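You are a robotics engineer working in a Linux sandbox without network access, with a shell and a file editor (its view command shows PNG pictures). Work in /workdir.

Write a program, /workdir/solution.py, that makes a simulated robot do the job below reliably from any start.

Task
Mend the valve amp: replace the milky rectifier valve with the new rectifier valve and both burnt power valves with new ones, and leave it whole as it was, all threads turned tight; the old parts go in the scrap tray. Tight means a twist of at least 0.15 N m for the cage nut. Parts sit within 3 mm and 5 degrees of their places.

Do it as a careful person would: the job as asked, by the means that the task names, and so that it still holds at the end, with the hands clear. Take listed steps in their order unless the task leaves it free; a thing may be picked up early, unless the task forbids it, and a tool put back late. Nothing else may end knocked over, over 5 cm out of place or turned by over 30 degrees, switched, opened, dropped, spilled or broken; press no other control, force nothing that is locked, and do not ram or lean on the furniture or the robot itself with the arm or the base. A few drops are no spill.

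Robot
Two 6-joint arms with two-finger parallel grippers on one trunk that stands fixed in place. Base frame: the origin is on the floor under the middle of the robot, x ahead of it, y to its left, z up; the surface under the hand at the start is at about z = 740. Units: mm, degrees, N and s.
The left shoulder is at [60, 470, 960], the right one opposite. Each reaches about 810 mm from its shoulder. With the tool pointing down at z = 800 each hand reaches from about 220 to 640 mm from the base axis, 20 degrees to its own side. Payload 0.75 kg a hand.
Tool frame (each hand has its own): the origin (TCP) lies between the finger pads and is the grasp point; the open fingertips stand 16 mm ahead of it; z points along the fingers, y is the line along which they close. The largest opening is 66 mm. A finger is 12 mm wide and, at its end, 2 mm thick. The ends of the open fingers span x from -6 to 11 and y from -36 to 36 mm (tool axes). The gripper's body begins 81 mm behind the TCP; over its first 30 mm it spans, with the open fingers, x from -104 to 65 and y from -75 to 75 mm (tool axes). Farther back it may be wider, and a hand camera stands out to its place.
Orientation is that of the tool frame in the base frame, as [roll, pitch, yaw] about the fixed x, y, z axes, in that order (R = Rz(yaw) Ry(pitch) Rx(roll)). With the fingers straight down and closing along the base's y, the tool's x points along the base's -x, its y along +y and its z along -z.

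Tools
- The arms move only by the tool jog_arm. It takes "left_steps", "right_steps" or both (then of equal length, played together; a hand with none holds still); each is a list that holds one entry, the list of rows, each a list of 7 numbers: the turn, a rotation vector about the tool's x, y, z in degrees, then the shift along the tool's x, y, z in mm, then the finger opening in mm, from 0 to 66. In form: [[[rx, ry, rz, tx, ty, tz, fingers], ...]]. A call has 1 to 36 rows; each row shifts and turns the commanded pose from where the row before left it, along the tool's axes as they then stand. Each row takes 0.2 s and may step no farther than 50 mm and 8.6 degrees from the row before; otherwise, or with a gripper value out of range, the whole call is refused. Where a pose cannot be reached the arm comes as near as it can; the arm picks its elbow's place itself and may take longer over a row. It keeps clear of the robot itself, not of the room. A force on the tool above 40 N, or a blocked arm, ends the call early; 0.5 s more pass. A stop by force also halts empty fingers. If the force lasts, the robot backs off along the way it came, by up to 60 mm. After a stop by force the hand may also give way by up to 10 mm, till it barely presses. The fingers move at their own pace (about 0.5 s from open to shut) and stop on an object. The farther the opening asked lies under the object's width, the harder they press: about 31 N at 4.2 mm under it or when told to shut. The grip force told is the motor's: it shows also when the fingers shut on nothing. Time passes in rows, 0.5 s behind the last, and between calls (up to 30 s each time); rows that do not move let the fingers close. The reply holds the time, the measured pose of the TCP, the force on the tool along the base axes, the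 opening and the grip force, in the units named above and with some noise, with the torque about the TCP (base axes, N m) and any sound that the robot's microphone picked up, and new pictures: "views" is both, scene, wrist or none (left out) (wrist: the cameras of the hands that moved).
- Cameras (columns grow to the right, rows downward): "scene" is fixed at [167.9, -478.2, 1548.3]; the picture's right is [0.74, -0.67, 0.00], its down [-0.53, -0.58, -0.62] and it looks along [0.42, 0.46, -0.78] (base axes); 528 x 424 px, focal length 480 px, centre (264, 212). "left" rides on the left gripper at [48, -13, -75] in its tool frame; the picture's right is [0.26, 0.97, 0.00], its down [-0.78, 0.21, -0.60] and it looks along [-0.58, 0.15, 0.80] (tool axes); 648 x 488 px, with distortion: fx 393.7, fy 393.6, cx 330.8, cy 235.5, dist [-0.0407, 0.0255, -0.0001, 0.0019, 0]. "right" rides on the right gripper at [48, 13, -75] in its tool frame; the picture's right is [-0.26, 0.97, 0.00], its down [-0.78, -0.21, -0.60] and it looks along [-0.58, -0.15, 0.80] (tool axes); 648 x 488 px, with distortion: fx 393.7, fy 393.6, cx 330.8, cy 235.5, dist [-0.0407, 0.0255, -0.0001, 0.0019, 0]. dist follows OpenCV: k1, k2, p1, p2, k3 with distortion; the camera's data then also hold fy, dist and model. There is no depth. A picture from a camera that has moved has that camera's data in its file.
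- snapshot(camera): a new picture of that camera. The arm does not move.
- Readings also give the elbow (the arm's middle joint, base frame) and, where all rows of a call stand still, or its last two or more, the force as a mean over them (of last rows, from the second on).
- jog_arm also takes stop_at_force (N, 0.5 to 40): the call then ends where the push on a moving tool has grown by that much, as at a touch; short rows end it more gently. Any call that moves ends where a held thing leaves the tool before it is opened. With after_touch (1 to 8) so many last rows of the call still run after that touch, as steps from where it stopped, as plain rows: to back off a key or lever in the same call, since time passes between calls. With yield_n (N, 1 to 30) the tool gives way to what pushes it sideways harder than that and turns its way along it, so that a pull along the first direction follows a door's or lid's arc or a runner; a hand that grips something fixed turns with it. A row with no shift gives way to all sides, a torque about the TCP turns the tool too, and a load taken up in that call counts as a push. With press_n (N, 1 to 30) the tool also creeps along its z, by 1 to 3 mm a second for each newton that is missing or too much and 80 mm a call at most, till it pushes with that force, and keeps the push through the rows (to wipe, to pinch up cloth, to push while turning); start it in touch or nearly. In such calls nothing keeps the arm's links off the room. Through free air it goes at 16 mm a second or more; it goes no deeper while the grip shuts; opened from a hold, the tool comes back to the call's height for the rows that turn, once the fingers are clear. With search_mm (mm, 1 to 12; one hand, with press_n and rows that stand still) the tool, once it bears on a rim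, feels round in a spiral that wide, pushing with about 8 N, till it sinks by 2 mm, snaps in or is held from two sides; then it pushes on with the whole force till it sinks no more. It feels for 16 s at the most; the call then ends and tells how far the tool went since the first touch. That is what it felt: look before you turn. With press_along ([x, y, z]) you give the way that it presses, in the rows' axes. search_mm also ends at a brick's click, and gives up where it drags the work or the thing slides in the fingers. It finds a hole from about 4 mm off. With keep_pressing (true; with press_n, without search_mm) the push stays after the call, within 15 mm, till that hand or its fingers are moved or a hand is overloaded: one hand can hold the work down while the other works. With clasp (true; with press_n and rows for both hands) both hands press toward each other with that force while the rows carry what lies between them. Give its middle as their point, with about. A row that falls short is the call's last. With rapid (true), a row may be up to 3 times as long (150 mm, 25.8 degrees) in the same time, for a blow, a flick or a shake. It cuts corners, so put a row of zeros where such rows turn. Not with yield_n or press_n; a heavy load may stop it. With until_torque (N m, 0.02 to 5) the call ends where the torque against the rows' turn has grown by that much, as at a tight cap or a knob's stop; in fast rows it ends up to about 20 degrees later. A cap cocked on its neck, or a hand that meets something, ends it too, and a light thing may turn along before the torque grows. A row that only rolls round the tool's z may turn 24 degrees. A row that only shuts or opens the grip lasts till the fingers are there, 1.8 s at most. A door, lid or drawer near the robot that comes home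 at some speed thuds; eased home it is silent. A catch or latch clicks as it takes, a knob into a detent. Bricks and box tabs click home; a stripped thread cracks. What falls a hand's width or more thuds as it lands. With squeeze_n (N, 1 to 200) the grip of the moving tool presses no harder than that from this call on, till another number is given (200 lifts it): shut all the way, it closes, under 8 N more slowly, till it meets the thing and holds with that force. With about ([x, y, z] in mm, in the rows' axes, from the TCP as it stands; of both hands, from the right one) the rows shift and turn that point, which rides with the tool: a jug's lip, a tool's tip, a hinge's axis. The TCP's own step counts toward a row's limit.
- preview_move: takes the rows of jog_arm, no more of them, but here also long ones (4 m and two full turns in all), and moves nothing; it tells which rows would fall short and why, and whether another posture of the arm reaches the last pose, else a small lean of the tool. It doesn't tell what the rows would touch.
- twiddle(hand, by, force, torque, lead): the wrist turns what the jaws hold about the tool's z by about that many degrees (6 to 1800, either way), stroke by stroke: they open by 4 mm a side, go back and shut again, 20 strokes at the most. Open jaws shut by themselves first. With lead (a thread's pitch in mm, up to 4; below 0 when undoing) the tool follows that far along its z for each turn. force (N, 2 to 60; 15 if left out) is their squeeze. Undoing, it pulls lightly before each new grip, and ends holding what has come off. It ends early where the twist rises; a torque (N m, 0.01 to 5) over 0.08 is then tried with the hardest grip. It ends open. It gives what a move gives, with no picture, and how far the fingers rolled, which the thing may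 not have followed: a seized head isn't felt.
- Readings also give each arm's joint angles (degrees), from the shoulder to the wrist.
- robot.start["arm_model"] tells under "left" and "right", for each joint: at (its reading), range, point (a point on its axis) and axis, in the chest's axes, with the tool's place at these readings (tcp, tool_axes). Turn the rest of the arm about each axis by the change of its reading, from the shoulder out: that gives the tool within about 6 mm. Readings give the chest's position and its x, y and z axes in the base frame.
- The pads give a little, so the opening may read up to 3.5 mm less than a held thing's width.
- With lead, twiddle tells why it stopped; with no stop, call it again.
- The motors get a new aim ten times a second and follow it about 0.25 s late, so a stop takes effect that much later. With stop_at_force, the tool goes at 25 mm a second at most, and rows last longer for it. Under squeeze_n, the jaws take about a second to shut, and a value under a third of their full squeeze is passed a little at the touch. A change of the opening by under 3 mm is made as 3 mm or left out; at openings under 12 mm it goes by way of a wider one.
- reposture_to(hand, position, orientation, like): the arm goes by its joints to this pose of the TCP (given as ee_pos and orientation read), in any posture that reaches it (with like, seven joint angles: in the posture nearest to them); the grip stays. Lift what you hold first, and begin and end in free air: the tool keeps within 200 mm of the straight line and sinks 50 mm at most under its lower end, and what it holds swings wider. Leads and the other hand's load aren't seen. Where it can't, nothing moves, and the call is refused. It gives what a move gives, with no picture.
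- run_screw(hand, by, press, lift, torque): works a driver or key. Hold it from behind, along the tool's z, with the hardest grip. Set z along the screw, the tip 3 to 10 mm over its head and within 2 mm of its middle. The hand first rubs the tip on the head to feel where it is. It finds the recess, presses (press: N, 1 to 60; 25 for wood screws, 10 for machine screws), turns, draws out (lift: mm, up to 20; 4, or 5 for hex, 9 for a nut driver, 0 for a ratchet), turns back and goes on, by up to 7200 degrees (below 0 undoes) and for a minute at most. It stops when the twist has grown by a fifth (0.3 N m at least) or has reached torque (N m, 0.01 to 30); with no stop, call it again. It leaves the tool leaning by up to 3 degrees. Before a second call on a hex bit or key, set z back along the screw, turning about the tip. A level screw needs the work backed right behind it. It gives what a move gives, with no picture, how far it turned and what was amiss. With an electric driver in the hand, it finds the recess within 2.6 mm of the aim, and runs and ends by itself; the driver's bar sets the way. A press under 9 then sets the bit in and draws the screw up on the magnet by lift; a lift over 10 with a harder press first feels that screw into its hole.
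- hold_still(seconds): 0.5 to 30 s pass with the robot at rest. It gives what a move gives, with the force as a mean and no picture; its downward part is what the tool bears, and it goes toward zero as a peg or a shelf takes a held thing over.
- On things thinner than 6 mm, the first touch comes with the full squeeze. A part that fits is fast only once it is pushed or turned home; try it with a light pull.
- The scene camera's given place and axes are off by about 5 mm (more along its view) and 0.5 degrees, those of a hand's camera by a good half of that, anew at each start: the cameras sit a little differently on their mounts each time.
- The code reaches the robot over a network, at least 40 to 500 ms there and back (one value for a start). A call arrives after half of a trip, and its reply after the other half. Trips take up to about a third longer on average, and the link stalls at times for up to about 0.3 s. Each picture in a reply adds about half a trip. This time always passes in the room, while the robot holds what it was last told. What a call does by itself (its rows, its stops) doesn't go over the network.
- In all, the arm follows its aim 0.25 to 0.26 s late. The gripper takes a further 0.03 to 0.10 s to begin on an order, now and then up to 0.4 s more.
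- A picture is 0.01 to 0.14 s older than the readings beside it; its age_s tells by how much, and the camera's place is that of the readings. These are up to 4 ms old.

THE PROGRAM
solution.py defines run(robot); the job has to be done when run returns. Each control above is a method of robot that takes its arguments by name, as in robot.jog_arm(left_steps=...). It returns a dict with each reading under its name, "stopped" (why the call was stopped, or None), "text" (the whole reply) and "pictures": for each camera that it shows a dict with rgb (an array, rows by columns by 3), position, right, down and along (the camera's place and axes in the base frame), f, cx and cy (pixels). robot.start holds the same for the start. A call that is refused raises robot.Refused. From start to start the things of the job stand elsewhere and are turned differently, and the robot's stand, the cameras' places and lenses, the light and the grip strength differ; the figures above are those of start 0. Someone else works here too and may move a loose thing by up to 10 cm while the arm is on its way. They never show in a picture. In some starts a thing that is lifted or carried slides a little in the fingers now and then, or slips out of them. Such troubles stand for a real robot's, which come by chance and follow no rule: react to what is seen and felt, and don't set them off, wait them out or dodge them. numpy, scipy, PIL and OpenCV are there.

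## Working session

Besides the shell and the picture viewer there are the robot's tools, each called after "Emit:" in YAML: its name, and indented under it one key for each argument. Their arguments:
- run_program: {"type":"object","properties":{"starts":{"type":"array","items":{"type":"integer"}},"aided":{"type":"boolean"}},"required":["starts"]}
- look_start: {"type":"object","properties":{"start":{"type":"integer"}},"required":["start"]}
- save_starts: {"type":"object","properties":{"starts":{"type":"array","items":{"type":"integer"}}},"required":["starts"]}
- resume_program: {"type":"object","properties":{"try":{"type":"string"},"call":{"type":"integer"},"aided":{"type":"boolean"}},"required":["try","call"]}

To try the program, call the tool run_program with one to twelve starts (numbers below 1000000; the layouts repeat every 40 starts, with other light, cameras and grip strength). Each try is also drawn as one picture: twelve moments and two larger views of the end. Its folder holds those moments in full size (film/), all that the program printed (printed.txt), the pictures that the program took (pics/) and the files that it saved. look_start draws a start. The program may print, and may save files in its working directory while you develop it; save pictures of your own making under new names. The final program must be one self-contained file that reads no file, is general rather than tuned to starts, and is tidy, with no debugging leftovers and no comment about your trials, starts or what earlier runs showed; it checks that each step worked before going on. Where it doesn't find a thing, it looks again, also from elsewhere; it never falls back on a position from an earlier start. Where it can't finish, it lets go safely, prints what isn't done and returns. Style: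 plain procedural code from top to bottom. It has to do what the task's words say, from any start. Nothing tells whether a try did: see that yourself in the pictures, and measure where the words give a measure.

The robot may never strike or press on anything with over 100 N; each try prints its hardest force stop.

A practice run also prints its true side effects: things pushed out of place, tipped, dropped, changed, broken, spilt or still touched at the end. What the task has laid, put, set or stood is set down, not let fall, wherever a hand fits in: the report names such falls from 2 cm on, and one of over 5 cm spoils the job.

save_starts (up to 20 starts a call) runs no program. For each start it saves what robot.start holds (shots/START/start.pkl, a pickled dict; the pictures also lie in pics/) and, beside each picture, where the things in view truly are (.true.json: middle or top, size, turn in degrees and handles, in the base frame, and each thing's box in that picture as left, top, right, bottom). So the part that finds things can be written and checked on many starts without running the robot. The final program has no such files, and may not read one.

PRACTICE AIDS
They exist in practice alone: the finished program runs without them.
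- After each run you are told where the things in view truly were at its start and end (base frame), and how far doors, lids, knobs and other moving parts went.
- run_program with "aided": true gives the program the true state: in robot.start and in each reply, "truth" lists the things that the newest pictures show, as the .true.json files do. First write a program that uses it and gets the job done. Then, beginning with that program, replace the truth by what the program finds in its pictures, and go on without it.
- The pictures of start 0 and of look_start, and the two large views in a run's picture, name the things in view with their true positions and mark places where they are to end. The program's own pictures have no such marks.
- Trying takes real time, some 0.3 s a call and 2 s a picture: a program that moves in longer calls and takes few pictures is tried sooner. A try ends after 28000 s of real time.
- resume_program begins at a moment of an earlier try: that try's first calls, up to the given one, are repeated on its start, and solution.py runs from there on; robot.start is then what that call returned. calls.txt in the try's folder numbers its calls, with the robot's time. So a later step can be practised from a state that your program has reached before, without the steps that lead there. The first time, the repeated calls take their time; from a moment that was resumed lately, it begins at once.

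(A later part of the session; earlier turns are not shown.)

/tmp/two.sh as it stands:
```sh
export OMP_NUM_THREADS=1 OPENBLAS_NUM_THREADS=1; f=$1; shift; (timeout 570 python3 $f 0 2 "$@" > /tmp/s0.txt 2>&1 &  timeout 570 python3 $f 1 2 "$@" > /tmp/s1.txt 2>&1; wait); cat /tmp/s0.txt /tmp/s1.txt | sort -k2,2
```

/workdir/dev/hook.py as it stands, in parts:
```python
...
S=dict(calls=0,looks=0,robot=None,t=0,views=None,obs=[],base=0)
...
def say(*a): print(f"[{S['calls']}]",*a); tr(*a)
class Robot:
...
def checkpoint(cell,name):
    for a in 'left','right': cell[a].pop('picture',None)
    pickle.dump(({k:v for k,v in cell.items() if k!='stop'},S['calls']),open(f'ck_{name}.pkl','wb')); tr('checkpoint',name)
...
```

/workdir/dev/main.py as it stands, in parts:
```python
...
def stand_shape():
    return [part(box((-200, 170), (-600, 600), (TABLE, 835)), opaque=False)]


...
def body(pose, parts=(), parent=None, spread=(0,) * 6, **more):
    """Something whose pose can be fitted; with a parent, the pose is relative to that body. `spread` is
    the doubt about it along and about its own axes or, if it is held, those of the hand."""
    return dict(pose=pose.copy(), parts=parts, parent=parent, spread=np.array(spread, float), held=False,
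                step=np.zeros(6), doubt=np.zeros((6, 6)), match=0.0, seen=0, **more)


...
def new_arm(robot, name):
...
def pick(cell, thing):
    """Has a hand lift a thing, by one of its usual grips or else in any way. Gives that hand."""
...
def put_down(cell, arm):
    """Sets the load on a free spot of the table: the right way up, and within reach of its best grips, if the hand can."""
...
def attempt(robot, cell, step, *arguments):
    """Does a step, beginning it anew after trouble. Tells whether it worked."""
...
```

```bash
cd /workdir && time sh /tmp/two.sh dev/dry.py | cut -c1-60 | sort -n
```

```text
0 [ 484. -302.] 13 None r.nut 90/15:26/8 down@[ 371. -109.]/
1 [ 462. -297.] -2 None r.nut 90/15:30/8 down@[ 371. -109.]/
2 [ 466. -304.] 5 None r.new 66/30:21/8 r.new 66/18:22/7 r.n
3 [ 445. -279.] 11 None r.new 66/30:20/8 r.new 66/18:21/7 r.
4 [ 438. -305.] 2 None r.new 66/30:21/8 r.new 66/18:22/7 r.n
5 [ 515. -292.] 8 None r.new 66/30:16/8 r.new 66/18:16/7 r.n
6 [ 458. -283.] 5 None r.new 66/30:24/8 r.new 66/18:25/7 r.n
7 [ 474. -297.] -2 None r.new 66/30:19/8 r.new 66/18:20/7 r.
8 [ 545. -307.] -6 None r.new 66/30:21/8 r.new 66/18:22/7 r.
9 [ 450. -285.] -10 None r.new 66/30:16/8 r.new 66/18:17/7 r
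10 [ 490. -285.] 21 None r.new 66/30:17/8 r.new 66/18:18/7 r
11 [ 424. -280.] -10 None r.new 66/30:20/8 r.new 66/18:20/7 
12 [ 465. -268.] -15 None r.new 66/30:17/8 r.new 66/18:20/7 
13 [ 509. -263.] 3 None r.new 66/30:19/8 r.new 66/18:20/7 r.
14 [ 507. -277.] 4 None r.new 66/30:21/8 r.new 66/18:22/7 r.
15 [ 536. -294.] 8 None r.new 66/30:24/8 r.new 66/18:25/7 r.
16 [ 532. -264.] -7 None r.new 66/30:22/8 r.new 66/18:23/7 r
17 [ 506. -275.] -17 None r.new 66/30:19/8 r.new 66/18:20/7 
18 [ 455. -292.] 15 None r.new 66/30:22/8 r.new 66/18:23/7 r
19 [ 516. -309.] 1 None r.new 66/30:19/8 r.new 66/18:20/7 r.
20 [ 455. -275.] -5 None r.new 66/30:19/8 r.new 66/18:20/7 r
21 [ 545. -307.] -6 None r.new 66/30:25/8 r.new 66/18:26/7 r
22 [ 499. -316.] -3 None r.new 66/30:18/8 r.new 66/18:19/7 r
23 [ 460. -318.] 2 None r.new 66/30:18/8 r.new 66/18:19/7 r.
24 [ 547. -273.] 15 None r.new 66/30:18/8 r.new 66/18:20/7 r
25 [ 481. -299.] 14 None r.new 66/30:24/8 r.new 66/18:25/7 r
26 [ 417. -295.] -2 None r.new 66/30:19/8 r.new 66/18:20/7 r
27 [ 434. -283.] 19 None r.new 66/30:14/8 r.new 66/18:15/7 r
28 [ 538. -285.] -22 None r.new 66/30:17/8 r.new 66/18:18/7 
29 [ 488. -275.] 15 None r.new 66/30:16/8 r.new 66/18:17/7 r
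30 [ 545. -307.] -6 None r.new 66/30:22/8 r.new 66/18:23/7 r
31 [ 469. -316.] 3 None r.new 66/30:18/8 r.new 66/18:18/7 r.
32 [ 530. -270.] 12 None r.new 66/30:20/8 r.new 66/18:21/7 r
33 [ 446. -299.] 4 None r.new 66/30:18/8 r.new 66/18:19/7 r.
34 [ 502. -273.] 8 None r.new 66/30:18/8 r.new 66/18:19/7 r.
35 [ 443. -298.] 19 None r.new 66/30:16/8 r.new 66/18:17/7 r
36 [ 483. -263.] 12 None r.new 66/30:17/8 r.new 66/18:18/7 r
37 [ 523. -267.] 12 None r.new 66/30:16/8 r.new 66/18:17/7 r
38 [ 555. -296.] -10 None r.new 66/30:14/8 r.new 66/18:14/7 
39 [ 474. -255.] -1 None r.new 66/30:22/8 r.new 66/18:23/7 r
real	3m51.560s
user	7m37.312s
sys	0m1.315s
```

```bash
cd /workdir && cat > dev/sol_nutdrop.py <<'E'
import sys; sys.path.insert(0,'/workdir/dev')
import hook, pickle, os, numpy as np
import main as m
def run(robot):
    dice=np.random.default_rng(int.from_bytes(os.urandom(4),'little'))
    robot=hook.Robot(robot)
    left, right = m.new_arm(robot, "left"), m.new_arm(robot, "right")
    cell = dict(left=left, right=right, lost=None, things=[left["hand"], right["hand"], m.body(np.eye(4), m.stand_shape())])
    def aside(cell): m.put_down(cell, m.pick(cell, cell['nut']))
    def dist(): return float(dice.uniform(0,45) if dice.random()<0.45 else dice.uniform(45,300))
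    if not m.attempt(robot,cell,m.survey): return
    steps=[m.take_nut_off]+[m.put_nut_on,aside]*3+[m.put_nut_on]
    for k,step in enumerate(steps):
        hook.S['drop']=d=dist() if k<7 else None
        hook.say('STEP',step.__name__,d and round(d))
        if not m.attempt(robot,cell,step): hook.say('NOT DONE'); break
        hook.checkpoint(cell,f'k{k}')
        if hook.S['t']>1300: break
    hook.S['drop']=None
    for arm in left,right: m.attempt(robot,cell,m.withdraw,arm)
E
cp dev/sol_nutdrop.py solution.py
```

```text
(no output)
```

Emit:
run_program:
  starts: [0,5,8,13,21,26,33,38]
  aided: true

```text
start 0: the program ran to its end; ended at 1400 s after 507 calls; force stops 0; side effects: none; picture: runs/067_start0/film.png
truly, at the start (base frame, mm): valve cage middle [501.0, -50.0, 854.0], turned -90.0 degrees; new rectifier valve middle [547.0, -287.0, 789.0], turned -77.0 degrees; new power valve middle [484.0, -302.0, 785.0], turned -77.0 degrees; new power valve middle [422.0, -316.0, 785.0], turned -77.0 degrees; cage nut middle [501.0, -174.0, 806.0], turned -90.0 degrees; milky rectifier valve middle [501.0, 7.0, 841.0], turned -90.0 degrees; burnt power valve middle [501.0, -50.0, 837.0], turned -90.0 degrees; burnt power valve middle [501.0, -107.0, 837.0], turned -90.0 degrees; scrap tray top [537.0, 230.0, 744.0], turned -90.0 degrees; valve holder middle [484.0, -302.0, 748.0], turned -77.0 degrees; valve amplifier middle [540.0, -50.0, 800.0], turned -90.0 degrees
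truly, at the end (base frame, mm): valve cage middle [500.0, -49.0, 854.0], turned -90.0 degrees; new rectifier valve middle [547.0, -287.0, 789.0], turned -77.0 degrees; new power valve middle [484.0, -302.0, 785.0], turned -77.0 degrees; new power valve middle [422.0, -316.0, 785.0], turned -77.0 degrees; cage nut middle [318.0, -103.0, 751.0], turned -151.0 degrees; milky rectifier valve middle [501.0, 7.0, 841.0], turned -90.0 degrees; burnt power valve middle [500.0, -50.0, 837.0], turned -90.0 degrees; burnt power valve middle [500.0, -107.0, 837.0], turned -90.0 degrees; scrap tray top [537.0, 230.0, 744.0], turned -90.0 degrees; valve holder middle [484.0, -302.0, 748.0], turned -77.0 degrees; tailpiece spacer middle [472.0, -385.0, 746.0], turned -90.0 degrees; power plug middle [310.0, 515.0, 746.0], turned 80.0 degrees; thumbwheel middle [472.0, -440.0, 746.0], turned -90.0 degrees; thumb nut middle [527.0, -385.0, 748.0], turned -90.0 degrees; scrap tray middle [537.0, 230.0, 755.0], turned -90.0 degrees; power plug middle [310.0, 555.0, 746.0], turned -60.0 degrees
[31] STEP take_nut_off 27
[91] Trouble: the nut slipped out.
[102] STEP put_nut_on 5
[104] Trouble: the right arm can't reach its place.
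[110] Trouble: the nut can't be reached.
[133] Trouble: the nut slipped out.
[206] Trouble: the right arm was stopped: stopped in row 8 (right hand): the held thing left the tool; the commanded pose is now the measured one.
[254] Trouble: the right arm was stopped: stopped in row 6 (right hand): the held thing left the tool; the commanded pose is now the measured one.
[339] STEP aside 42
[355] Trouble: the nut slipped out.
[387] STEP put_nut_on 46
[400] Trouble: the nut slipped out.
[460] STEP aside 221
[474] Trouble: the nut slipped out.

start 5: the program ran to its end; ended at 1494 s after 529 calls; force stops 0; side effects: none; picture: runs/067_start5/film.png
truly, at the start (base frame, mm): valve cage middle [501.0, -50.0, 854.0], turned -90.0 degrees; new rectifier valve middle [579.0, -283.0, 789.0], turned -82.0 degrees; new power valve middle [515.0, -292.0, 785.0], turned -82.0 degrees; new power valve middle [452.0, -301.0, 785.0], turned -82.0 degrees; cage nut middle [501.0, -174.0, 806.0], turned -90.0 degrees; milky rectifier valve middle [501.0, 7.0, 841.0], turned -90.0 degrees; burnt power valve middle [501.0, -50.0, 837.0], turned -90.0 degrees; burnt power valve middle [501.0, -107.0, 837.0], turned -90.0 degrees; scrap tray top [537.0, 230.0, 744.0], turned -90.0 degrees; valve holder middle [515.0, -292.0, 748.0], turned -82.0 degrees; valve amplifier middle [540.0, -50.0, 800.0], turned -90.0 degrees; scrap tray middle [537.0, 230.0, 755.0], turned -90.0 degrees; tailpiece spacer middle [472.0, -385.0, 746.0], turned -90.0 degrees
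truly, at the end (base frame, mm): valve cage middle [500.0, -49.0, 854.0], turned -90.0 degrees; new rectifier valve middle [579.0, -283.0, 789.0], turned -82.0 degrees; new power valve middle [515.0, -292.0, 785.0], turned -82.0 degrees; new power valve middle [452.0, -302.0, 785.0], turned -82.0 degrees; cage nut middle [551.0, -134.0, 805.0], turned 19.0 degrees; milky rectifier valve middle [500.0, 7.0, 841.0], turned -91.0 degrees; burnt power valve middle [500.0, -50.0, 837.0], turned -91.0 degrees; burnt power valve middle [499.0, -107.0, 837.0], turned -91.0 degrees; scrap tray top [537.0, 230.0, 744.0], turned -90.0 degrees; tailpiece spacer middle [472.0, -385.0, 746.0], turned -90.0 degrees; valve holder middle [515.0, -292.0, 748.0], turned -82.0 degrees; thumbwheel middle [472.0, -440.0, 746.0], turned -90.0 degrees; power plug middle [310.0, 515.0, 746.0], turned 80.0 degrees; thumb nut middle [527.0, -385.0, 748.0], turned -90.0 degrees; scrap tray middle [537.0, 230.0, 755.0], turned -90.0 degrees; thumb nut middle [527.0, -440.0, 748.0], turned -90.0 degrees
[33] STEP take_nut_off 240
[96] Trouble: the nut slipped out.
[107] STEP put_nut_on 6
[121] Trouble: the nut slipped out.
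[184] STEP aside 150
[199] Trouble: the nut slipped out.
[233] STEP put_nut_on 11
[246] Trouble: the nut slipped out.
[282] STEP aside 55
[296] Trouble: the nut slipped out.
[330] STEP put_nut_on 38
[344] Trouble: the nut slipped out.
[405] STEP aside 100
[420] Trouble: the nut slipped out.
[431] look failed in confirm
[436] look failed in confirm
[441] look failed in confirm
[448] look failed in confirm
[459] Trouble: the nut can't be reached.
[474] look failed in sight
[474] Trouble: the nut isn't where it was.
[485] Trouble: the nut can't be reached.
[496] look failed in confirm
[501] look failed in confirm
[506] Trouble: the nut can't be reached.
[517] Trouble: the nut can't be reached.
[528] Trouble: the nut can't be reached.
[528] NOT DONE

start 8: the program ran to its end; ended at 1282 s after 510 calls; force stops 0; side effects: none; picture: runs/067_start8/film.png
truly, at the start (base frame, mm): valve cage middle [501.0, -50.0, 854.0], turned -90.0 degrees; new rectifier valve middle [590.0, -254.0, 789.0], turned -90.0 degrees; new power valve middle [526.0, -254.0, 785.0], turned -90.0 degrees; new power valve middle [462.0, -254.0, 785.0], turned -90.0 degrees; cage nut middle [501.0, -174.0, 806.0], turned -90.0 degrees; milky rectifier valve middle [501.0, 7.0, 841.0], turned -90.0 degrees; burnt power valve middle [501.0, -50.0, 837.0], turned -90.0 degrees; burnt power valve middle [501.0, -107.0, 837.0], turned -90.0 degrees; scrap tray top [537.0, 230.0, 744.0], turned -90.0 degrees; valve amplifier middle [540.0, -50.0, 800.0], turned -90.0 degrees; scrap tray middle [537.0, 230.0, 755.0], turned -90.0 degrees
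truly, at the end (base frame, mm): valve cage middle [499.0, -49.0, 854.0], turned -91.0 degrees; new rectifier valve middle [590.0, -254.0, 789.0], turned -90.0 degrees; new power valve middle [526.0, -254.0, 785.0], turned -90.0 degrees; new power valve middle [462.0, -254.0, 785.0], turned -90.0 degrees; cage nut middle [314.0, -101.0, 751.0], turned -149.0 degrees; milky rectifier valve middle [500.0, 8.0, 841.0], turned -91.0 degrees; burnt power valve middle [499.0, -49.0, 837.0], turned -91.0 degrees; burnt power valve middle [498.0, -106.0, 837.0], turned -91.0 degrees; scrap tray top [537.0, 230.0, 744.0], turned -90.0 degrees; valve amplifier middle [538.0, -50.0, 800.0], turned -91.0 degrees; valve holder middle [526.0, -254.0, 748.0], turned -90.0 degrees; power plug middle [310.0, 515.0, 746.0], turned 80.0 degrees; scrap tray middle [537.0, 230.0, 755.0], turned -90.0 degrees; power plug middle [310.0, 555.0, 746.0], turned -60.0 degrees; power lead middle [409.0, 535.0, 743.0]; power plug middle [310.0, 590.0, 746.0], turned 80.0 degrees
[31] STEP take_nut_off 62
[95] Trouble: the nut slipped out.
[181] STEP put_nut_on 82
[194] Trouble: the nut slipped out.
[209] look failed in sight
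[209] Trouble: the nut isn't where it was.
[244] STEP aside 6
[258] Trouble: the nut slipped out.
[293] STEP put_nut_on 8
[304] Trouble: the nut slipped out.
[319] look failed in sight
[319] Trouble: the nut isn't where it was.
[382] STEP aside 18
[394] Trouble: the nut slipped out.
[428] STEP put_nut_on 270
[442] Trouble: the nut slipped out.
[456] Trouble: the right arm was stopped: out of reach.
[463] Trouble: the right arm was stopped: out of reach.
[470] Trouble: the right arm was stopped: out of reach.
[477] Trouble: the right arm was stopped: out of reach.
[481] Trouble: the right arm was stopped: out of reach.
[485] Trouble: the right arm was stopped: out of reach.
[485] NOT DONE
[486] Trouble: the right arm was stopped: out of reach.
[490] Trouble: the right arm was stopped: out of reach.
[494] Trouble: the right arm was stopped: out of reach.
[498] Trouble: the right arm was stopped: out of reach.
[502] Trouble: the right arm was stopped: out of reach.
[506] Trouble: the right arm was stopped: out of reach.
[510] Trouble: the right arm was stopped: out of reach.

start 13: the program ran to its end; ended at 1356 s after 475 calls; force stops 0; side effects: none; picture: runs/067_start13/film.png
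truly, at the start (base frame, mm): valve cage middle [501.0, -50.0, 854.0], turned -90.0 degrees; new rectifier valve middle [573.0, -260.0, 789.0], turned -87.0 degrees; new power valve middle [509.0, -263.0, 785.0], turned -87.0 degrees; new power valve middle [445.0, -267.0, 785.0], turned -87.0 degrees; cage nut middle [501.0, -174.0, 806.0], turned -90.0 degrees; milky rectifier valve middle [501.0, 7.0, 841.0], turned -90.0 degrees; burnt power valve middle [501.0, -50.0, 837.0], turned -90.0 degrees; burnt power valve middle [501.0, -107.0, 837.0], turned -90.0 degrees; scrap tray top [537.0, 230.0, 744.0], turned -90.0 degrees; valve holder middle [509.0, -263.0, 748.0], turned -87.0 degrees
truly, at the end (base frame, mm): valve cage middle [501.0, -49.0, 854.0], turned -90.0 degrees; new rectifier valve middle [575.0, -260.0, 789.0], turned -87.0 degrees; new power valve middle [511.0, -263.0, 785.0], turned -87.0 degrees; new power valve middle [425.0, -93.0, 755.0], turned -1.0 degrees; cage nut middle [500.0, -174.0, 812.0], turned 22.0 degrees; milky rectifier valve middle [501.0, 7.0, 841.0], turned -90.0 degrees; burnt power valve middle [500.0, -50.0, 837.0], turned -90.0 degrees; burnt power valve middle [500.0, -107.0, 837.0], turned -90.0 degrees; scrap tray top [537.0, 230.0, 744.0], turned -90.0 degrees; tailpiece spacer middle [472.0, -385.0, 746.0], turned -90.0 degrees; power plug middle [310.0, 515.0, 746.0], turned 80.0 degrees; valve holder middle [511.0, -263.0, 748.0], turned -87.0 degrees; thumbwheel middle [472.0, -440.0, 746.0], turned -90.0 degrees; scrap tray middle [537.0, 230.0, 755.0], turned -90.0 degrees; thumb nut middle [527.0, -385.0, 748.0], turned -90.0 degrees; power plug middle [310.0, 555.0, 746.0], turned -60.0 degrees
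[31] STEP take_nut_off 152
[99] Trouble: the nut slipped out.
[110] look failed in confirm
[115] look failed in confirm
[120] look failed in confirm
[127] look failed in confirm
[131] look failed in survey_view
[132] look failed in confirm
[141] look failed in confirm
[147] STEP put_nut_on 273
[162] look failed in put_down
[164] Trouble: the nut slipped out.
[232] STEP aside 16
[245] Trouble: the nut slipped out.
[280] STEP put_nut_on 106
[349] STEP aside 99
[364] Trouble: the nut slipped out.
[399] STEP put_nut_on 75
[412] Trouble: the nut slipped out.

start 21: the program ran to its end; ended at 1335 s after 476 calls; force stops 0; side effects: none; picture: runs/067_start21/film.png
truly, at the start (base frame, mm): valve cage middle [501.0, -50.0, 854.0], turned -90.0 degrees; new rectifier valve middle [609.0, -313.0, 789.0], turned -96.0 degrees; new power valve middle [545.0, -307.0, 785.0], turned -96.0 degrees; new power valve middle [481.0, -301.0, 785.0], turned -96.0 degrees; cage nut middle [501.0, -174.0, 806.0], turned -90.0 degrees; milky rectifier valve middle [501.0, 7.0, 841.0], turned -90.0 degrees; burnt power valve middle [501.0, -50.0, 837.0], turned -90.0 degrees; burnt power valve middle [501.0, -107.0, 837.0], turned -90.0 degrees; scrap tray top [537.0, 230.0, 744.0], turned -90.0 degrees; power plug middle [310.0, 630.0, 746.0], turned -60.0 degrees; power lead middle [409.0, 610.0, 743.0]; power lead middle [409.0, 535.0, 743.0]; pedalboard middle [455.0, 930.0, 782.0], turned -90.0 degrees
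truly, at the end (base frame, mm): valve cage middle [501.0, -49.0, 854.0], turned -90.0 degrees; new rectifier valve middle [609.0, -313.0, 789.0], turned -96.0 degrees; new power valve middle [545.0, -307.0, 785.0], turned -96.0 degrees; new power valve middle [481.0, -301.0, 785.0], turned -96.0 degrees; cage nut middle [500.0, -174.0, 812.0], turned 157.0 degrees; milky rectifier valve middle [501.0, 7.0, 841.0], turned -90.0 degrees; burnt power valve middle [501.0, -50.0, 837.0], turned -90.0 degrees; burnt power valve middle [500.0, -107.0, 837.0], turned -90.0 degrees; tailpiece spacer middle [472.0, -385.0, 746.0], turned -90.0 degrees; thumbwheel middle [472.0, -440.0, 746.0], turned -90.0 degrees; thumb nut middle [527.0, -385.0, 748.0], turned -90.0 degrees; valve holder middle [545.0, -307.0, 748.0], turned -96.0 degrees; scrap tray middle [537.0, 230.0, 755.0], turned -90.0 degrees; thumbwheel middle [472.0, -495.0, 746.0], turned -90.0 degrees; thumb nut middle [527.0, -440.0, 748.0], turned -90.0 degrees; power plug middle [310.0, 555.0, 746.0], turned -60.0 degrees
[31] STEP take_nut_off 13
[94] Trouble: the nut slipped out.
[105] STEP put_nut_on 170
[123] Trouble: the nut slipped out.
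[211] STEP aside 225
[226] Trouble: the nut slipped out.
[239] look failed in confirm
[246] look failed in confirm
[257] look failed in confirm
[296] STEP put_nut_on 10
[311] Trouble: the nut slipped out.
[322] look failed in confirm
[327] look failed in confirm
[357] STEP aside 138
[372] Trouble: the nut slipped out.
[396] look failed in put_down
[406] STEP put_nut_on 103

start 26: the program ran to its end; ended at 1411 s after 556 calls; force stops 0; side effects: none; picture: runs/067_start26/film.png
truly, at the start (base frame, mm): valve cage middle [501.0, -50.0, 854.0], turned -90.0 degrees; new rectifier valve middle [481.0, -298.0, 789.0], turned -92.0 degrees; new power valve middle [417.0, -295.0, 785.0], turned -92.0 degrees; new power valve middle [353.0, -293.0, 785.0], turned -92.0 degrees; cage nut middle [501.0, -174.0, 806.0], turned -90.0 degrees; milky rectifier valve middle [501.0, 7.0, 841.0], turned -90.0 degrees; burnt power valve middle [501.0, -50.0, 837.0], turned -90.0 degrees; burnt power valve middle [501.0, -107.0, 837.0], turned -90.0 degrees; scrap tray top [537.0, 230.0, 744.0], turned -90.0 degrees; valve holder middle [417.0, -295.0, 748.0], turned -92.0 degrees; tailpiece spacer middle [472.0, -385.0, 746.0], turned -90.0 degrees; thumb nut middle [527.0, -385.0, 748.0], turned -90.0 degrees; thumbwheel middle [472.0, -440.0, 746.0], turned -90.0 degrees; valve amplifier middle [540.0, -50.0, 800.0], turned -90.0 degrees; thumb nut middle [527.0, -440.0, 748.0], turned -90.0 degrees; tone knob middle [582.0, -385.0, 750.0], turned -90.0 degrees
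truly, at the end (base frame, mm): valve cage middle [500.0, -48.0, 854.0], turned -91.0 degrees; new rectifier valve middle [481.0, -298.0, 789.0], turned -92.0 degrees; new power valve middle [417.0, -295.0, 785.0], turned -92.0 degrees; new power valve middle [353.0, -293.0, 785.0], turned -92.0 degrees; cage nut middle [498.0, -173.0, 812.0], turned -69.0 degrees; milky rectifier valve middle [500.0, 8.0, 841.0], turned -91.0 degrees; burnt power valve middle [500.0, -49.0, 837.0], turned -91.0 degrees; burnt power valve middle [499.0, -106.0, 837.0], turned -91.0 degrees; scrap tray top [537.0, 230.0, 744.0], turned -90.0 degrees; valve holder middle [417.0, -295.0, 748.0], turned -92.0 degrees; tailpiece spacer middle [472.0, -385.0, 746.0], turned -90.0 degrees; scrap tray middle [537.0, 230.0, 755.0], turned -90.0 degrees; thumbwheel middle [472.0, -440.0, 746.0], turned -90.0 degrees; thumb nut middle [527.0, -385.0, 748.0], turned -90.0 degrees; thumbwheel middle [472.0, -495.0, 746.0], turned -90.0 degrees; power lead middle [409.0, 535.0, 743.0]
[31] STEP take_nut_off 110
[94] Trouble: the nut slipped out.
[175] STEP put_nut_on 285
[188] Trouble: the nut slipped out.
[223] Trouble: the right arm was stopped: out of reach.
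[276] STEP aside 94
[290] Trouble: the nut slipped out.
[330] STEP put_nut_on 259
[343] Trouble: the nut slipped out.
[378] STEP aside 23
[391] Trouble: the nut slipped out.
[410] Trouble: the fingers missed the nut.
[429] Trouble: the right arm finds no clear way.
[435] Trouble: the right arm finds no clear way.
[442] Trouble: the right arm finds no clear way.
[460] STEP put_nut_on 73
[474] Trouble: the nut slipped out.

start 33: the program ran to its end; ended at 1390 s after 524 calls; force stops 0; side effects: none; picture: runs/067_start33/film.png
truly, at the start (base frame, mm): valve cage middle [501.0, -50.0, 854.0], turned -90.0 degrees; new rectifier valve middle [510.0, -294.0, 789.0], turned -86.0 degrees; new power valve middle [446.0, -299.0, 785.0], turned -86.0 degrees; new power valve middle [382.0, -304.0, 785.0], turned -86.0 degrees; cage nut middle [501.0, -174.0, 806.0], turned -90.0 degrees; milky rectifier valve middle [501.0, 7.0, 841.0], turned -90.0 degrees; burnt power valve middle [501.0, -50.0, 837.0], turned -90.0 degrees; burnt power valve middle [501.0, -107.0, 837.0], turned -90.0 degrees; scrap tray top [537.0, 230.0, 744.0], turned -90.0 degrees; valve holder middle [446.0, -299.0, 748.0], turned -86.0 degrees; valve amplifier middle [540.0, -50.0, 800.0], turned -90.0 degrees; tailpiece spacer middle [472.0, -385.0, 746.0], turned -90.0 degrees; scrap tray middle [537.0, 230.0, 755.0], turned -90.0 degrees; thumb nut middle [527.0, -385.0, 748.0], turned -90.0 degrees
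truly, at the end (base frame, mm): valve cage middle [499.0, -49.0, 854.0], turned -91.0 degrees; new rectifier valve middle [510.0, -294.0, 789.0], turned -86.0 degrees; new power valve middle [446.0, -299.0, 785.0], turned -86.0 degrees; new power valve middle [382.0, -304.0, 785.0], turned -86.0 degrees; cage nut middle [498.0, -173.0, 812.0], turned 67.0 degrees; milky rectifier valve middle [500.0, 8.0, 841.0], turned -91.0 degrees; burnt power valve middle [500.0, -49.0, 837.0], turned -91.0 degrees; burnt power valve middle [499.0, -106.0, 837.0], turned -91.0 degrees; scrap tray top [537.0, 230.0, 744.0], turned -90.0 degrees; valve holder middle [446.0, -299.0, 748.0], turned -86.0 degrees; tailpiece spacer middle [472.0, -385.0, 746.0], turned -90.0 degrees; thumbwheel middle [472.0, -440.0, 746.0], turned -90.0 degrees; power plug middle [310.0, 515.0, 746.0], turned 80.0 degrees; thumb nut middle [527.0, -385.0, 748.0], turned -90.0 degrees; scrap tray middle [537.0, 230.0, 755.0], turned -90.0 degrees; thumb nut middle [527.0, -440.0, 748.0], turned -90.0 degrees
[31] STEP take_nut_off 9
[92] Trouble: the nut slipped out.
[103] STEP put_nut_on 257
[118] Trouble: the nut slipped out.
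[177] STEP aside 195
[191] Trouble: the nut slipped out.
[202] look failed in confirm
[230] STEP put_nut_on 1
[244] Trouble: the nut slipped out.
[283] STEP aside 34
[297] Trouble: the nut slipped out.
[330] STEP put_nut_on 298
[376] STEP aside 104
[390] Trouble: the nut slipped out.
[408] Trouble: the fingers missed the nut.
[422] Trouble: the fingers missed the nut.
[449] STEP put_nut_on None

start 38: the program ran to its end; ended at 515 s after 173 calls; force stops 0; side effects: none; picture: runs/067_start38/film.png
truly, at the start (base frame, mm): valve cage middle [501.0, -50.0, 854.0], turned -90.0 degrees; new rectifier valve middle [618.0, -307.0, 789.0], turned -100.0 degrees; new power valve middle [555.0, -296.0, 785.0], turned -100.0 degrees; new power valve middle [492.0, -284.0, 785.0], turned -100.0 degrees; cage nut middle [501.0, -174.0, 806.0], turned -90.0 degrees; milky rectifier valve middle [501.0, 7.0, 841.0], turned -90.0 degrees; burnt power valve middle [501.0, -50.0, 837.0], turned -90.0 degrees; burnt power valve middle [501.0, -107.0, 837.0], turned -90.0 degrees; scrap tray top [537.0, 230.0, 744.0], turned -90.0 degrees; tailpiece spacer middle [472.0, -385.0, 746.0], turned -90.0 degrees; valve holder middle [555.0, -296.0, 748.0], turned -100.0 degrees; valve amplifier middle [540.0, -50.0, 800.0], turned -90.0 degrees; thumb nut middle [527.0, -385.0, 748.0], turned -90.0 degrees; thumbwheel middle [472.0, -440.0, 746.0], turned -90.0 degrees; tone knob middle [582.0, -385.0, 750.0], turned -90.0 degrees; thumb nut middle [527.0, -440.0, 748.0], turned -90.0 degrees
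truly, at the end (base frame, mm): valve cage middle [500.0, -49.0, 854.0], turned -90.0 degrees; new rectifier valve middle [618.0, -307.0, 789.0], turned -100.0 degrees; new power valve middle [555.0, -296.0, 785.0], turned -100.0 degrees; new power valve middle [492.0, -284.0, 785.0], turned -100.0 degrees; cage nut middle [519.0, -151.0, 809.0], turned 147.0 degrees; milky rectifier valve middle [501.0, 8.0, 841.0], turned -90.0 degrees; burnt power valve middle [500.0, -49.0, 837.0], turned -90.0 degrees; burnt power valve middle [500.0, -106.0, 837.0], turned -90.0 degrees; scrap tray top [537.0, 230.0, 744.0], turned -90.0 degrees; tailpiece spacer middle [472.0, -385.0, 746.0], turned -90.0 degrees; thumbwheel middle [472.0, -440.0, 746.0], turned -90.0 degrees; power plug middle [310.0, 515.0, 746.0], turned 80.0 degrees; thumb nut middle [527.0, -385.0, 748.0], turned -90.0 degrees; valve holder middle [555.0, -296.0, 748.0], turned -100.0 degrees; scrap tray middle [537.0, 230.0, 755.0], turned -90.0 degrees; thumbwheel middle [472.0, -495.0, 746.0], turned -90.0 degrees
[31] STEP take_nut_off 45
[95] Trouble: the nut slipped out.
[106] STEP put_nut_on 37
[106] Trouble: the nut can't be reached.
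[117] Trouble: the nut can't be reached.
[128] Trouble: the nut can't be reached.
[139] Trouble: the nut can't be reached.
[150] Trouble: the nut can't be reached.
[161] Trouble: the nut can't be reached.
[172] Trouble: the nut can't be reached.
[172] NOT DONE
```

```bash
cd /workdir && cp bak/solution_066.py solution.py && sed -n '/^\[442 /,/^\[470 /p' runs/067_start8/trace.txt | cut -c1-230
```

```text
[442 1180s] travel<put_down r 29  [ 315.2 -103.5  796.1] F [-1.6 -1.4  1.4] Tz 0.04 gap 0.0  
[442 1180s] Trouble: the nut slipped out.
[442 1180s] checkpoint t442
[443 1180s] RECOVER
[443 1180s]   truth valve cage [499.0, -49.0, 854.0] -91.0 0
[443 1180s]   truth new rectifier valve [590.0, -254.0, 789.0] -90.0 0
[443 1180s]   truth new power valve [526.0, -254.0, 785.0] -90.0 0
[443 1180s]   truth new power valve [462.0, -254.0, 785.0] -90.0 0
[443 1180s]   truth cage nut [314.0, -101.0, 751.0] -149.0 90
[443 1180s]   truth milky rectifier valve [500.0, 8.0, 841.0] -91.0 0
[443 1180s]   truth burnt power valve [499.0, -49.0, 837.0] -91.0 0
[443 1180s]   truth burnt power valve [498.0, -106.0, 837.0] -91.0 0
[443 1180s]   truth scrap tray [537.0, 230.0, 744.0] -90.0 None
[443 1180s]   truth valve amplifier [538.0, -50.0, 800.0] -91.0 0
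[443 1180s]   truth valve holder [526.0, -254.0, 748.0] -90.0 0
[443 1180s]   truth scrap tray [537.0, 230.0, 755.0] -90.0 0
[444 1181s] hold_still r 0 {'seconds': 0.5} [ 315.4 -103.5  796. ] F [-1.2 -1.   1.5] Tz 0.05 gap 0.0  
[445 1182s] hold_still r 0 {'seconds': 0.5} [ 315.4 -103.5  795.9] F [-1.1 -0.7  1.5] Tz 0.07 gap 0.0  
[446 1184s] set_grip<let_go r 4  [ 315.6 -103.   796.5] F [ 0.2 -0.3 -1. ] Tz 0.0 gap 16.1  
[447 1186s] move<release r 11  [ 333.8 -129.7  855.3] F [-1.   1.   0.2] Tz -0.02 gap 16.1  
[448 1188s] set_grip<release r 4  [ 333.9 -129.7  855.5] F [-0.6 -0.  -0.3] Tz -0.06 gap 66.0  
[449 1195s] travel<peer r 31  [ 213.2 -190.4 1030.1] F [-0.7  0.4  0.9] Tz 0.0 gap 66.0  
[450 1195s] LOOK survey_view ok amp 0.94/133 r[ 0.4 -0.2 -0.5  0.  -0.2 -0.1] 1.4s
[450 1195s] HUNT nut [315.4 -97.6 751.7] -31/55 0.44/41 1 views 3s
[451 1203s] travel<peer r 19  [ 180.6  -68.5 1013. ] F [2.  4.  1.3] Tz -0.02 gap 66.0  
[452 1203s] LOOK survey_view ok amp 0.92/211 r[ 0.1 -0.2  0.6  0.   0.  -0.1] 1.5s
[452 1203s] HUNT nut [314.2 -95.3 752. ] 28/90 0.64/78 2 views 5s
[453 1214s] travel<peer r 24  [ 293.  -127.   823.9] F [-0.6 -0.1 -1.1] Tz -0.02 gap 66.0  
[454 1214s] LOOK survey_view ok amp 0.99/51 r[ 0.  -0.1 -0.  -0.1  0.1 -0. ] 1.1s
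[454 1214s] HUNT nut [314.8 -97.3 750.9] -59/90 0.88/132 2 views 6s
[455 1214s] LOOK confirm ok amp 1.00/51 r[-0.4  0.2 -0.4 -0.  -0.1  0. ] nut 0.86/90 d[0.1 0.4 0.  0.9 0.4 0.2] 6.1s
[455 1214s] SETTLE nut [315.  -97.1 751. ] -58/89 -> [315.  -97.1 752. ] -58/90 
[455 1214s]   truth cage nut [314.0, -101.0, 751.0] -149.0 90
[455 1214s] APPROACH right nut grip -0/48 [315.  -97.1 752. ] 122/90
[456 1224s] travel<approach r 18  [280.2 -45.8 805.4] F [-1.9 -6.7  1.4] Tz 0.02 gap 66.0  {'right hand out of reach, approached as far as the arm can': "row 12 (row 12: the arm would meet the robot's body; short by 7.0 mm and 4.0
[456 1224s] Trouble: the right arm was stopped: out of reach.
[456 1224s] checkpoint t456
[457 1224s] RECOVER
[457 1224s]   truth valve cage [499.0, -49.0, 854.0] -91.0 0
[457 1224s]   truth new rectifier valve [590.0, -254.0, 789.0] -90.0 0
[457 1224s]   truth new power valve [526.0, -254.0, 785.0] -90.0 0
[457 1224s]   truth new power valve [462.0, -254.0, 785.0] -90.0 0
[457 1224s]   truth cage nut [314.0, -101.0, 751.0] -149.0 90
[457 1224s]   truth milky rectifier valve [500.0, 8.0, 841.0] -91.0 0
[457 1224s]   truth burnt power valve [499.0, -49.0, 837.0] -91.0 0
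[457 1224s]   truth burnt power valve [498.0, -106.0, 837.0] -91.0 0
[457 1224s]   truth scrap tray [537.0, 230.0, 744.0] -90.0 None
[457 1224s]   truth valve amplifier [538.0, -50.0, 800.0] -91.0 0
[457 1224s]   truth valve holder [526.0, -254.0, 748.0] -90.0 0
[457 1224s]   truth scrap tray [537.0, 230.0, 755.0] -90.0 0
[458 1225s] hold_still r 0 {'seconds': 0.5} [280.2 -45.5 805.5] F [-1.3 -6.3  0.9] Tz 0.04 gap 66.0  
[459 1226s] hold_still r 0 {'seconds': 0.5} [280.2 -45.3 805.5] F [-1.7 -5.9  0.9] Tz 0.01 gap 66.0  
[460 1228s] set_grip<let_go r 4  [280.8 -43.  807.5] F [-2.  -6.6  1.1] Tz 0.06 gap 66.0  
[461 1231s] move<release r 11  [266.1 -18.9 862.6] F [-1.8 -6.  -1. ] Tz 0.04 gap 66.0  
[462 1232s] set_grip<release r 4  [266.2 -18.6 862.9] F [-1.  -6.  -0.7] Tz 0.03 gap 66.0  
[462 1232s] APPROACH right nut grip -0/48 [315.  -97.1 752. ] 122/90
[463 1234s] travel<approach r 10  [272.2 -30.7 822.9] F [0.3 1.7 1.2] Tz -0.04 gap 66.0  {'right hand out of reach, approached as far as the arm can': "row 4 (row 4: the arm would meet the robot's body; short by 19.0 mm and 1.0 de
[463 1234s] Trouble: the right arm was stopped: out of reach.
[463 1234s] checkpoint t463
[464 1234s] RECOVER
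[464 1234s]   truth valve cage [499.0, -49.0, 854.0] -91.0 0
[464 1234s]   truth new rectifier valve [590.0, -254.0, 789.0] -90.0 0
[464 1234s]   truth new power valve [526.0, -254.0, 785.0] -90.0 0
[464 1234s]   truth new power valve [462.0, -254.0, 785.0] -90.0 0
[464 1234s]   truth cage nut [314.0, -101.0, 751.0] -149.0 90
[464 1234s]   truth milky rectifier valve [500.0, 8.0, 841.0] -91.0 0
[464 1234s]   truth burnt power valve [499.0, -49.0, 837.0] -91.0 0
[464 1234s]   truth burnt power valve [498.0, -106.0, 837.0] -91.0 0
[464 1234s]   truth scrap tray [537.0, 230.0, 744.0] -90.0 None
[464 1234s]   truth valve amplifier [538.0, -50.0, 800.0] -91.0 0
[464 1234s]   truth valve holder [526.0, -254.0, 748.0] -90.0 0
[464 1234s]   truth scrap tray [537.0, 230.0, 755.0] -90.0 0
[465 1235s] hold_still r 0 {'seconds': 0.5} [272.5 -31.  822.3] F [0.  1.1 1.4] Tz 0.01 gap 66.0  
[466 1236s] hold_still r 0 {'seconds': 0.5} [272.5 -31.2 822. ] F [0.1 0.2 1.2] Tz -0.02 gap 66.0  
[467 1238s] set_grip<let_go r 4  [273.9 -34.3 818.5] F [ 1.2  5.2 -0.3] Tz -0.01 gap 66.0  
[468 1240s] move<release r 11  [262.3 -12.6 878.2] F [-0.9 -7.1 -0.9] Tz 0.07 gap 66.0  
[469 1242s] set_grip<release r 4  [262.3 -12.4 878.4] F [-0.7 -2.9 -0.2] Tz 0.01 gap 66.0  
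[469 1242s] APPROACH right nut grip -0/48 [315.  -97.1 752. ] 122/90
[470 1245s] travel<approach r 12  [275.9 -41.7 805.1] F [-0.5 -1.6 -1.2] Tz 0.04 gap 66.0  {'right hand out of reach, approached as far as the arm can': "row 11 (row 11: the arm would meet the robot's body; short by 3.0 mm and 0.0
```

```bash
cd /workdir && sed -n '/^\[99 /,/^\[175 /p' runs/067_start13/trace.txt | grep -v "follow\|play\|travel<\|move<" | cut -c1-230 | head -70
```

```text
[99 339s] Trouble: the nut slipped out.
[99 339s] checkpoint t99
[100 339s] RECOVER
[100 339s]   truth valve cage [500.0, -50.0, 854.0] -90.0 0
[100 339s]   truth new rectifier valve [573.0, -260.0, 789.0] -87.0 0
[100 339s]   truth new power valve [509.0, -263.0, 785.0] -87.0 0
[100 339s]   truth new power valve [445.0, -268.0, 785.0] -89.0 0
[100 339s]   truth cage nut [470.0, -250.0, 767.0] 21.0 90
[100 339s]   truth milky rectifier valve [501.0, 7.0, 841.0] -90.0 0
[100 339s]   truth burnt power valve [500.0, -50.0, 837.0] -90.0 0
[100 339s]   truth burnt power valve [500.0, -107.0, 837.0] -90.0 0
[100 339s]   truth scrap tray [537.0, 230.0, 744.0] -90.0 None
[100 339s]   truth valve amplifier [539.0, -50.0, 800.0] -90.0 0
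[100 339s]   truth valve holder [509.0, -263.0, 748.0] -87.0 0
[101 341s] hold_still r 0 {'seconds': 0.5} [ 453.1 -147.5  956.4] F [4.5 2.7 0.1] Tz 0.01 gap 0.0  
[102 342s] hold_still r 0 {'seconds': 0.5} [ 453.  -147.4  956.6] F [ 3.6  2.1 -0.1] Tz 0.03 gap 0.0  
[103 344s] set_grip<let_go r 4  [ 454.1 -148.3  956.7] F [ 2.4  1.8 -0. ] Tz 0.04 gap 16.0  
[105 349s] set_grip<release r 4  [ 455.4 -164.7 1026.5] F [-2.5 -1.6 -2.2] Tz 0.03 gap 66.1  
[107 353s] LOOK survey_view ok amp 0.86/275 r[-0.7 -1.3 -0.2 -0.   0.2 -0.2] 1.4s
[107 353s] HUNT nut [ 476.8 -255.5  768.5] -14/90 0.53/28 1 views 3s
[109 361s] LOOK survey_view ok amp 0.88/164 r[-0.5 -0.9  0.3  0.   0.1  0. ] 2.1s
[109 361s] HUNT nut [ 476.8 -256.1  768.6] -14/89 0.55/26 2 views 8s
[110 361s] LOOK confirm FAILED amp 0.89/166 r[-0.8 -0.5 -1.1  0.  -0.2  0.1] nut 0.26/100 d[ 0.  0.  0. -0. -0.  0.] 6.0s
[112 375s] LOOK survey_view ok amp 0.91/228 r[-0.4  0.6  0.3  0.1  0.1 -0.1] 1.4s
[112 375s] HUNT nut [ 476.7 -254.3  764.5] 1/1 0.61/62 2 views 7s
[114 388s] LOOK survey_view ok amp 0.93/164 r[-0.  -0.6 -0.   0.1 -0.   0. ] 1.5s
[114 388s] HUNT nut [ 476.2 -252.9  767.7] 1/20 0.72/41 2 views 6s
[115 388s] LOOK confirm FAILED amp 0.92/165 r[ 0.4  0.5  0.3 -0.   0.  -0. ] nut 0.41/102 d[-0.  0.  0. -0.  0.  0.] 7.5s
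[117 400s] LOOK survey_view ok amp 0.93/228 r[-0.5 -0.5 -0.5  0.1 -0.  -0.1] 1.4s
[117 400s] HUNT nut [ 476.5 -255.2  767.2] 16/92 0.60/92 3 views 8s
[119 411s] LOOK survey_view ok amp 0.93/166 r[ 0.2 -0.8  0.4 -0.1  0.1  0.1] 1.5s
[119 411s] HUNT nut [ 481.4 -250.6  767.7] 31/91 0.35/40 2 views 6s
[120 411s] LOOK confirm FAILED amp 0.90/167 r[-0.2  0.3 -0.3  0.  -0.  -0.1] nut 0.33/105 d[ 0.  0. -0.  0. -0. -0.] 8.5s
[122 425s] LOOK survey_view ok amp 0.96/162 r[ 1.3  0.4  0.  -0.1  0.1  0.1] 1.4s
[122 425s] HUNT nut [448.5 -81.4 787.4] 31/90 0.30/115 3 views 7s
[124 437s] LOOK survey_view ok amp 0.93/274 r[-0.6 -0.5  0.2 -0.1 -0.1 -0.1] 1.7s
[124 437s] HUNT nut [487.8  16.5 904. ] 76/56 0.43/106 3 views 7s
[126 447s] LOOK survey_view ok amp 0.85/151 r[-0.1  0.3 -0.1 -0.  -0.   0.1] 1.8s
[126 447s] HUNT nut [490.9  12.7 905.2] -89/40 0.35/141 2 views 6s
[127 447s] LOOK confirm FAILED amp 0.83/150 r[-0.6  0.  -0.3  0.1 -0.1 -0. ] nut 0.38/87 d[ 0. -0.  0.  0.  0.  0.] 8.4s
[129 461s] LOOK survey_view ok amp 0.88/134 r[ 0.1 -0.8 -0.   0.1  0.   0. ] 1.4s
[129 461s] HUNT nut [ 534.3 -385.7  749.3] 1/55 0.55/42 3 views 6s
[131 472s] LOOK survey_view FAILED amp 0.15/26 r[ 0.4 -0.  -0.1 -0.1  0.   0. ] 1.3s
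[131 472s] HUNT nut [ 532.1 -385.5  753.2] 75/159 0.40/163 2 views 5s
[132 472s] LOOK confirm FAILED amp 0.18/29 r[-0.9 -0.8 -0.5  0.  -0.1  0. ] nut 0.77/98 d[ 0.  0.  0. -0. -0.  0.] 8.2s
[134 485s] LOOK survey_view ok amp 0.90/142 r[ 0.3 -0.2  0.6 -0.1 -0.   0. ] 1.3s
[134 485s] HUNT nut [448.8  19.2 789.9] 16/56 0.21/60 3 views 7s
[136 496s] LOOK survey_view ok amp 0.94/179 r[ 0.3 -0.3  0.2  0.   0.1  0. ] 1.6s
[136 496s] HUNT nut [ 428.  -276.8  768.3] 1/57 0.34/63 3 views 7s
[138 509s] LOOK survey_view ok amp 0.89/264 r[-0.8 -0.3  0.2  0.  -0.  -0. ] 1.5s
[138 509s] HUNT nut [ 477.4 -253.7  765.1] 1/1 0.76/57 3 views 6s
[140 520s] LOOK survey_view ok amp 0.92/167 r[ 0.2 -0.8 -0.3 -0.   0.   0. ] 1.3s
[140 520s] HUNT nut [ 477.3 -254.   765. ] 0/2 0.77/47 2 views 6s
[141 520s] LOOK confirm FAILED amp 0.92/168 r[-0.  -0.3 -0.1  0.  -0.1  0. ] nut 0.32/96 d[0. 0. 0. 0. 0. 0.] 8.4s
[144 537s] LOOK survey_view ok amp 0.93/215 l[-3.9  2.2 -0.8  0.1 -0.1 -0.3] 1.4s
[144 537s] HUNT nut [ 477.3 -253.9  765.3] 1/2 0.77/81 3 views 6s
[146 548s] LOOK survey_view ok amp 0.92/131 l[ 0.3  0.4  0.4 -0.  -0.  -0.1] 1.5s
[146 548s] HUNT nut [ 476.3 -251.9  767.6] -70/90 0.93/115 2 views 5s
[147 548s] LOOK confirm ok amp 0.91/129 l[-0.8  0.1 -0.3  0.  -0.1 -0. ] nut 0.93/76 d[ 0.6  0.4  1.  -1.9 -0.7  0.1] 5.6s
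[147 548s] SETTLE nut [ 477.2 -252.6  767.1] -68/89 -> [ 477.2 -252.6  768.2] -68/90 
[147 548s]   truth cage nut [470.0, -250.0, 767.0] 21.0 90
[147 548s] checkpoint s1
[147 548s] checkpoint k0
[147 548s] STEP put_nut_on 273
[147 548s] APPROACH right nut grip 0/90 [ 477.2 -252.6  768.2] -68/90
[150 573s] LOOK sight ok amp 1.00/20 r[-0.6  0.2  0.2 -0.1 -0.3 -0.1] nut 0.86/41 d[-0.5 -0.5 -1.   0.6  0.9  0.1] 1.5s
[152 576s] LOOK sight ok amp 0.58/64 r[ 1.6 -0.6  0.1 -0.  -0.  -0. ] nut 0.83/65 d[ 1.5 -0.1  0.3 -0.3 -0.7 -0.1] 1.4s
[153 578s] set_grip<approach r 4  [ 459.2 -258.1  811.3] F [-2.7 -1.5 -0.2] Tz 0.0 gap 28.1  
[155 583s] set_grip<lift r 4  [ 466.9 -254.9  776.5] F [-0.3 -0.1  0.9] Tz -0.01 gap 17.8  
[156 585s] push<pull r 7  [ 470.5 -252.5  779.3] F [ 1.1  0.8 -3. ] Tz 0.01 gap 17.8  
```

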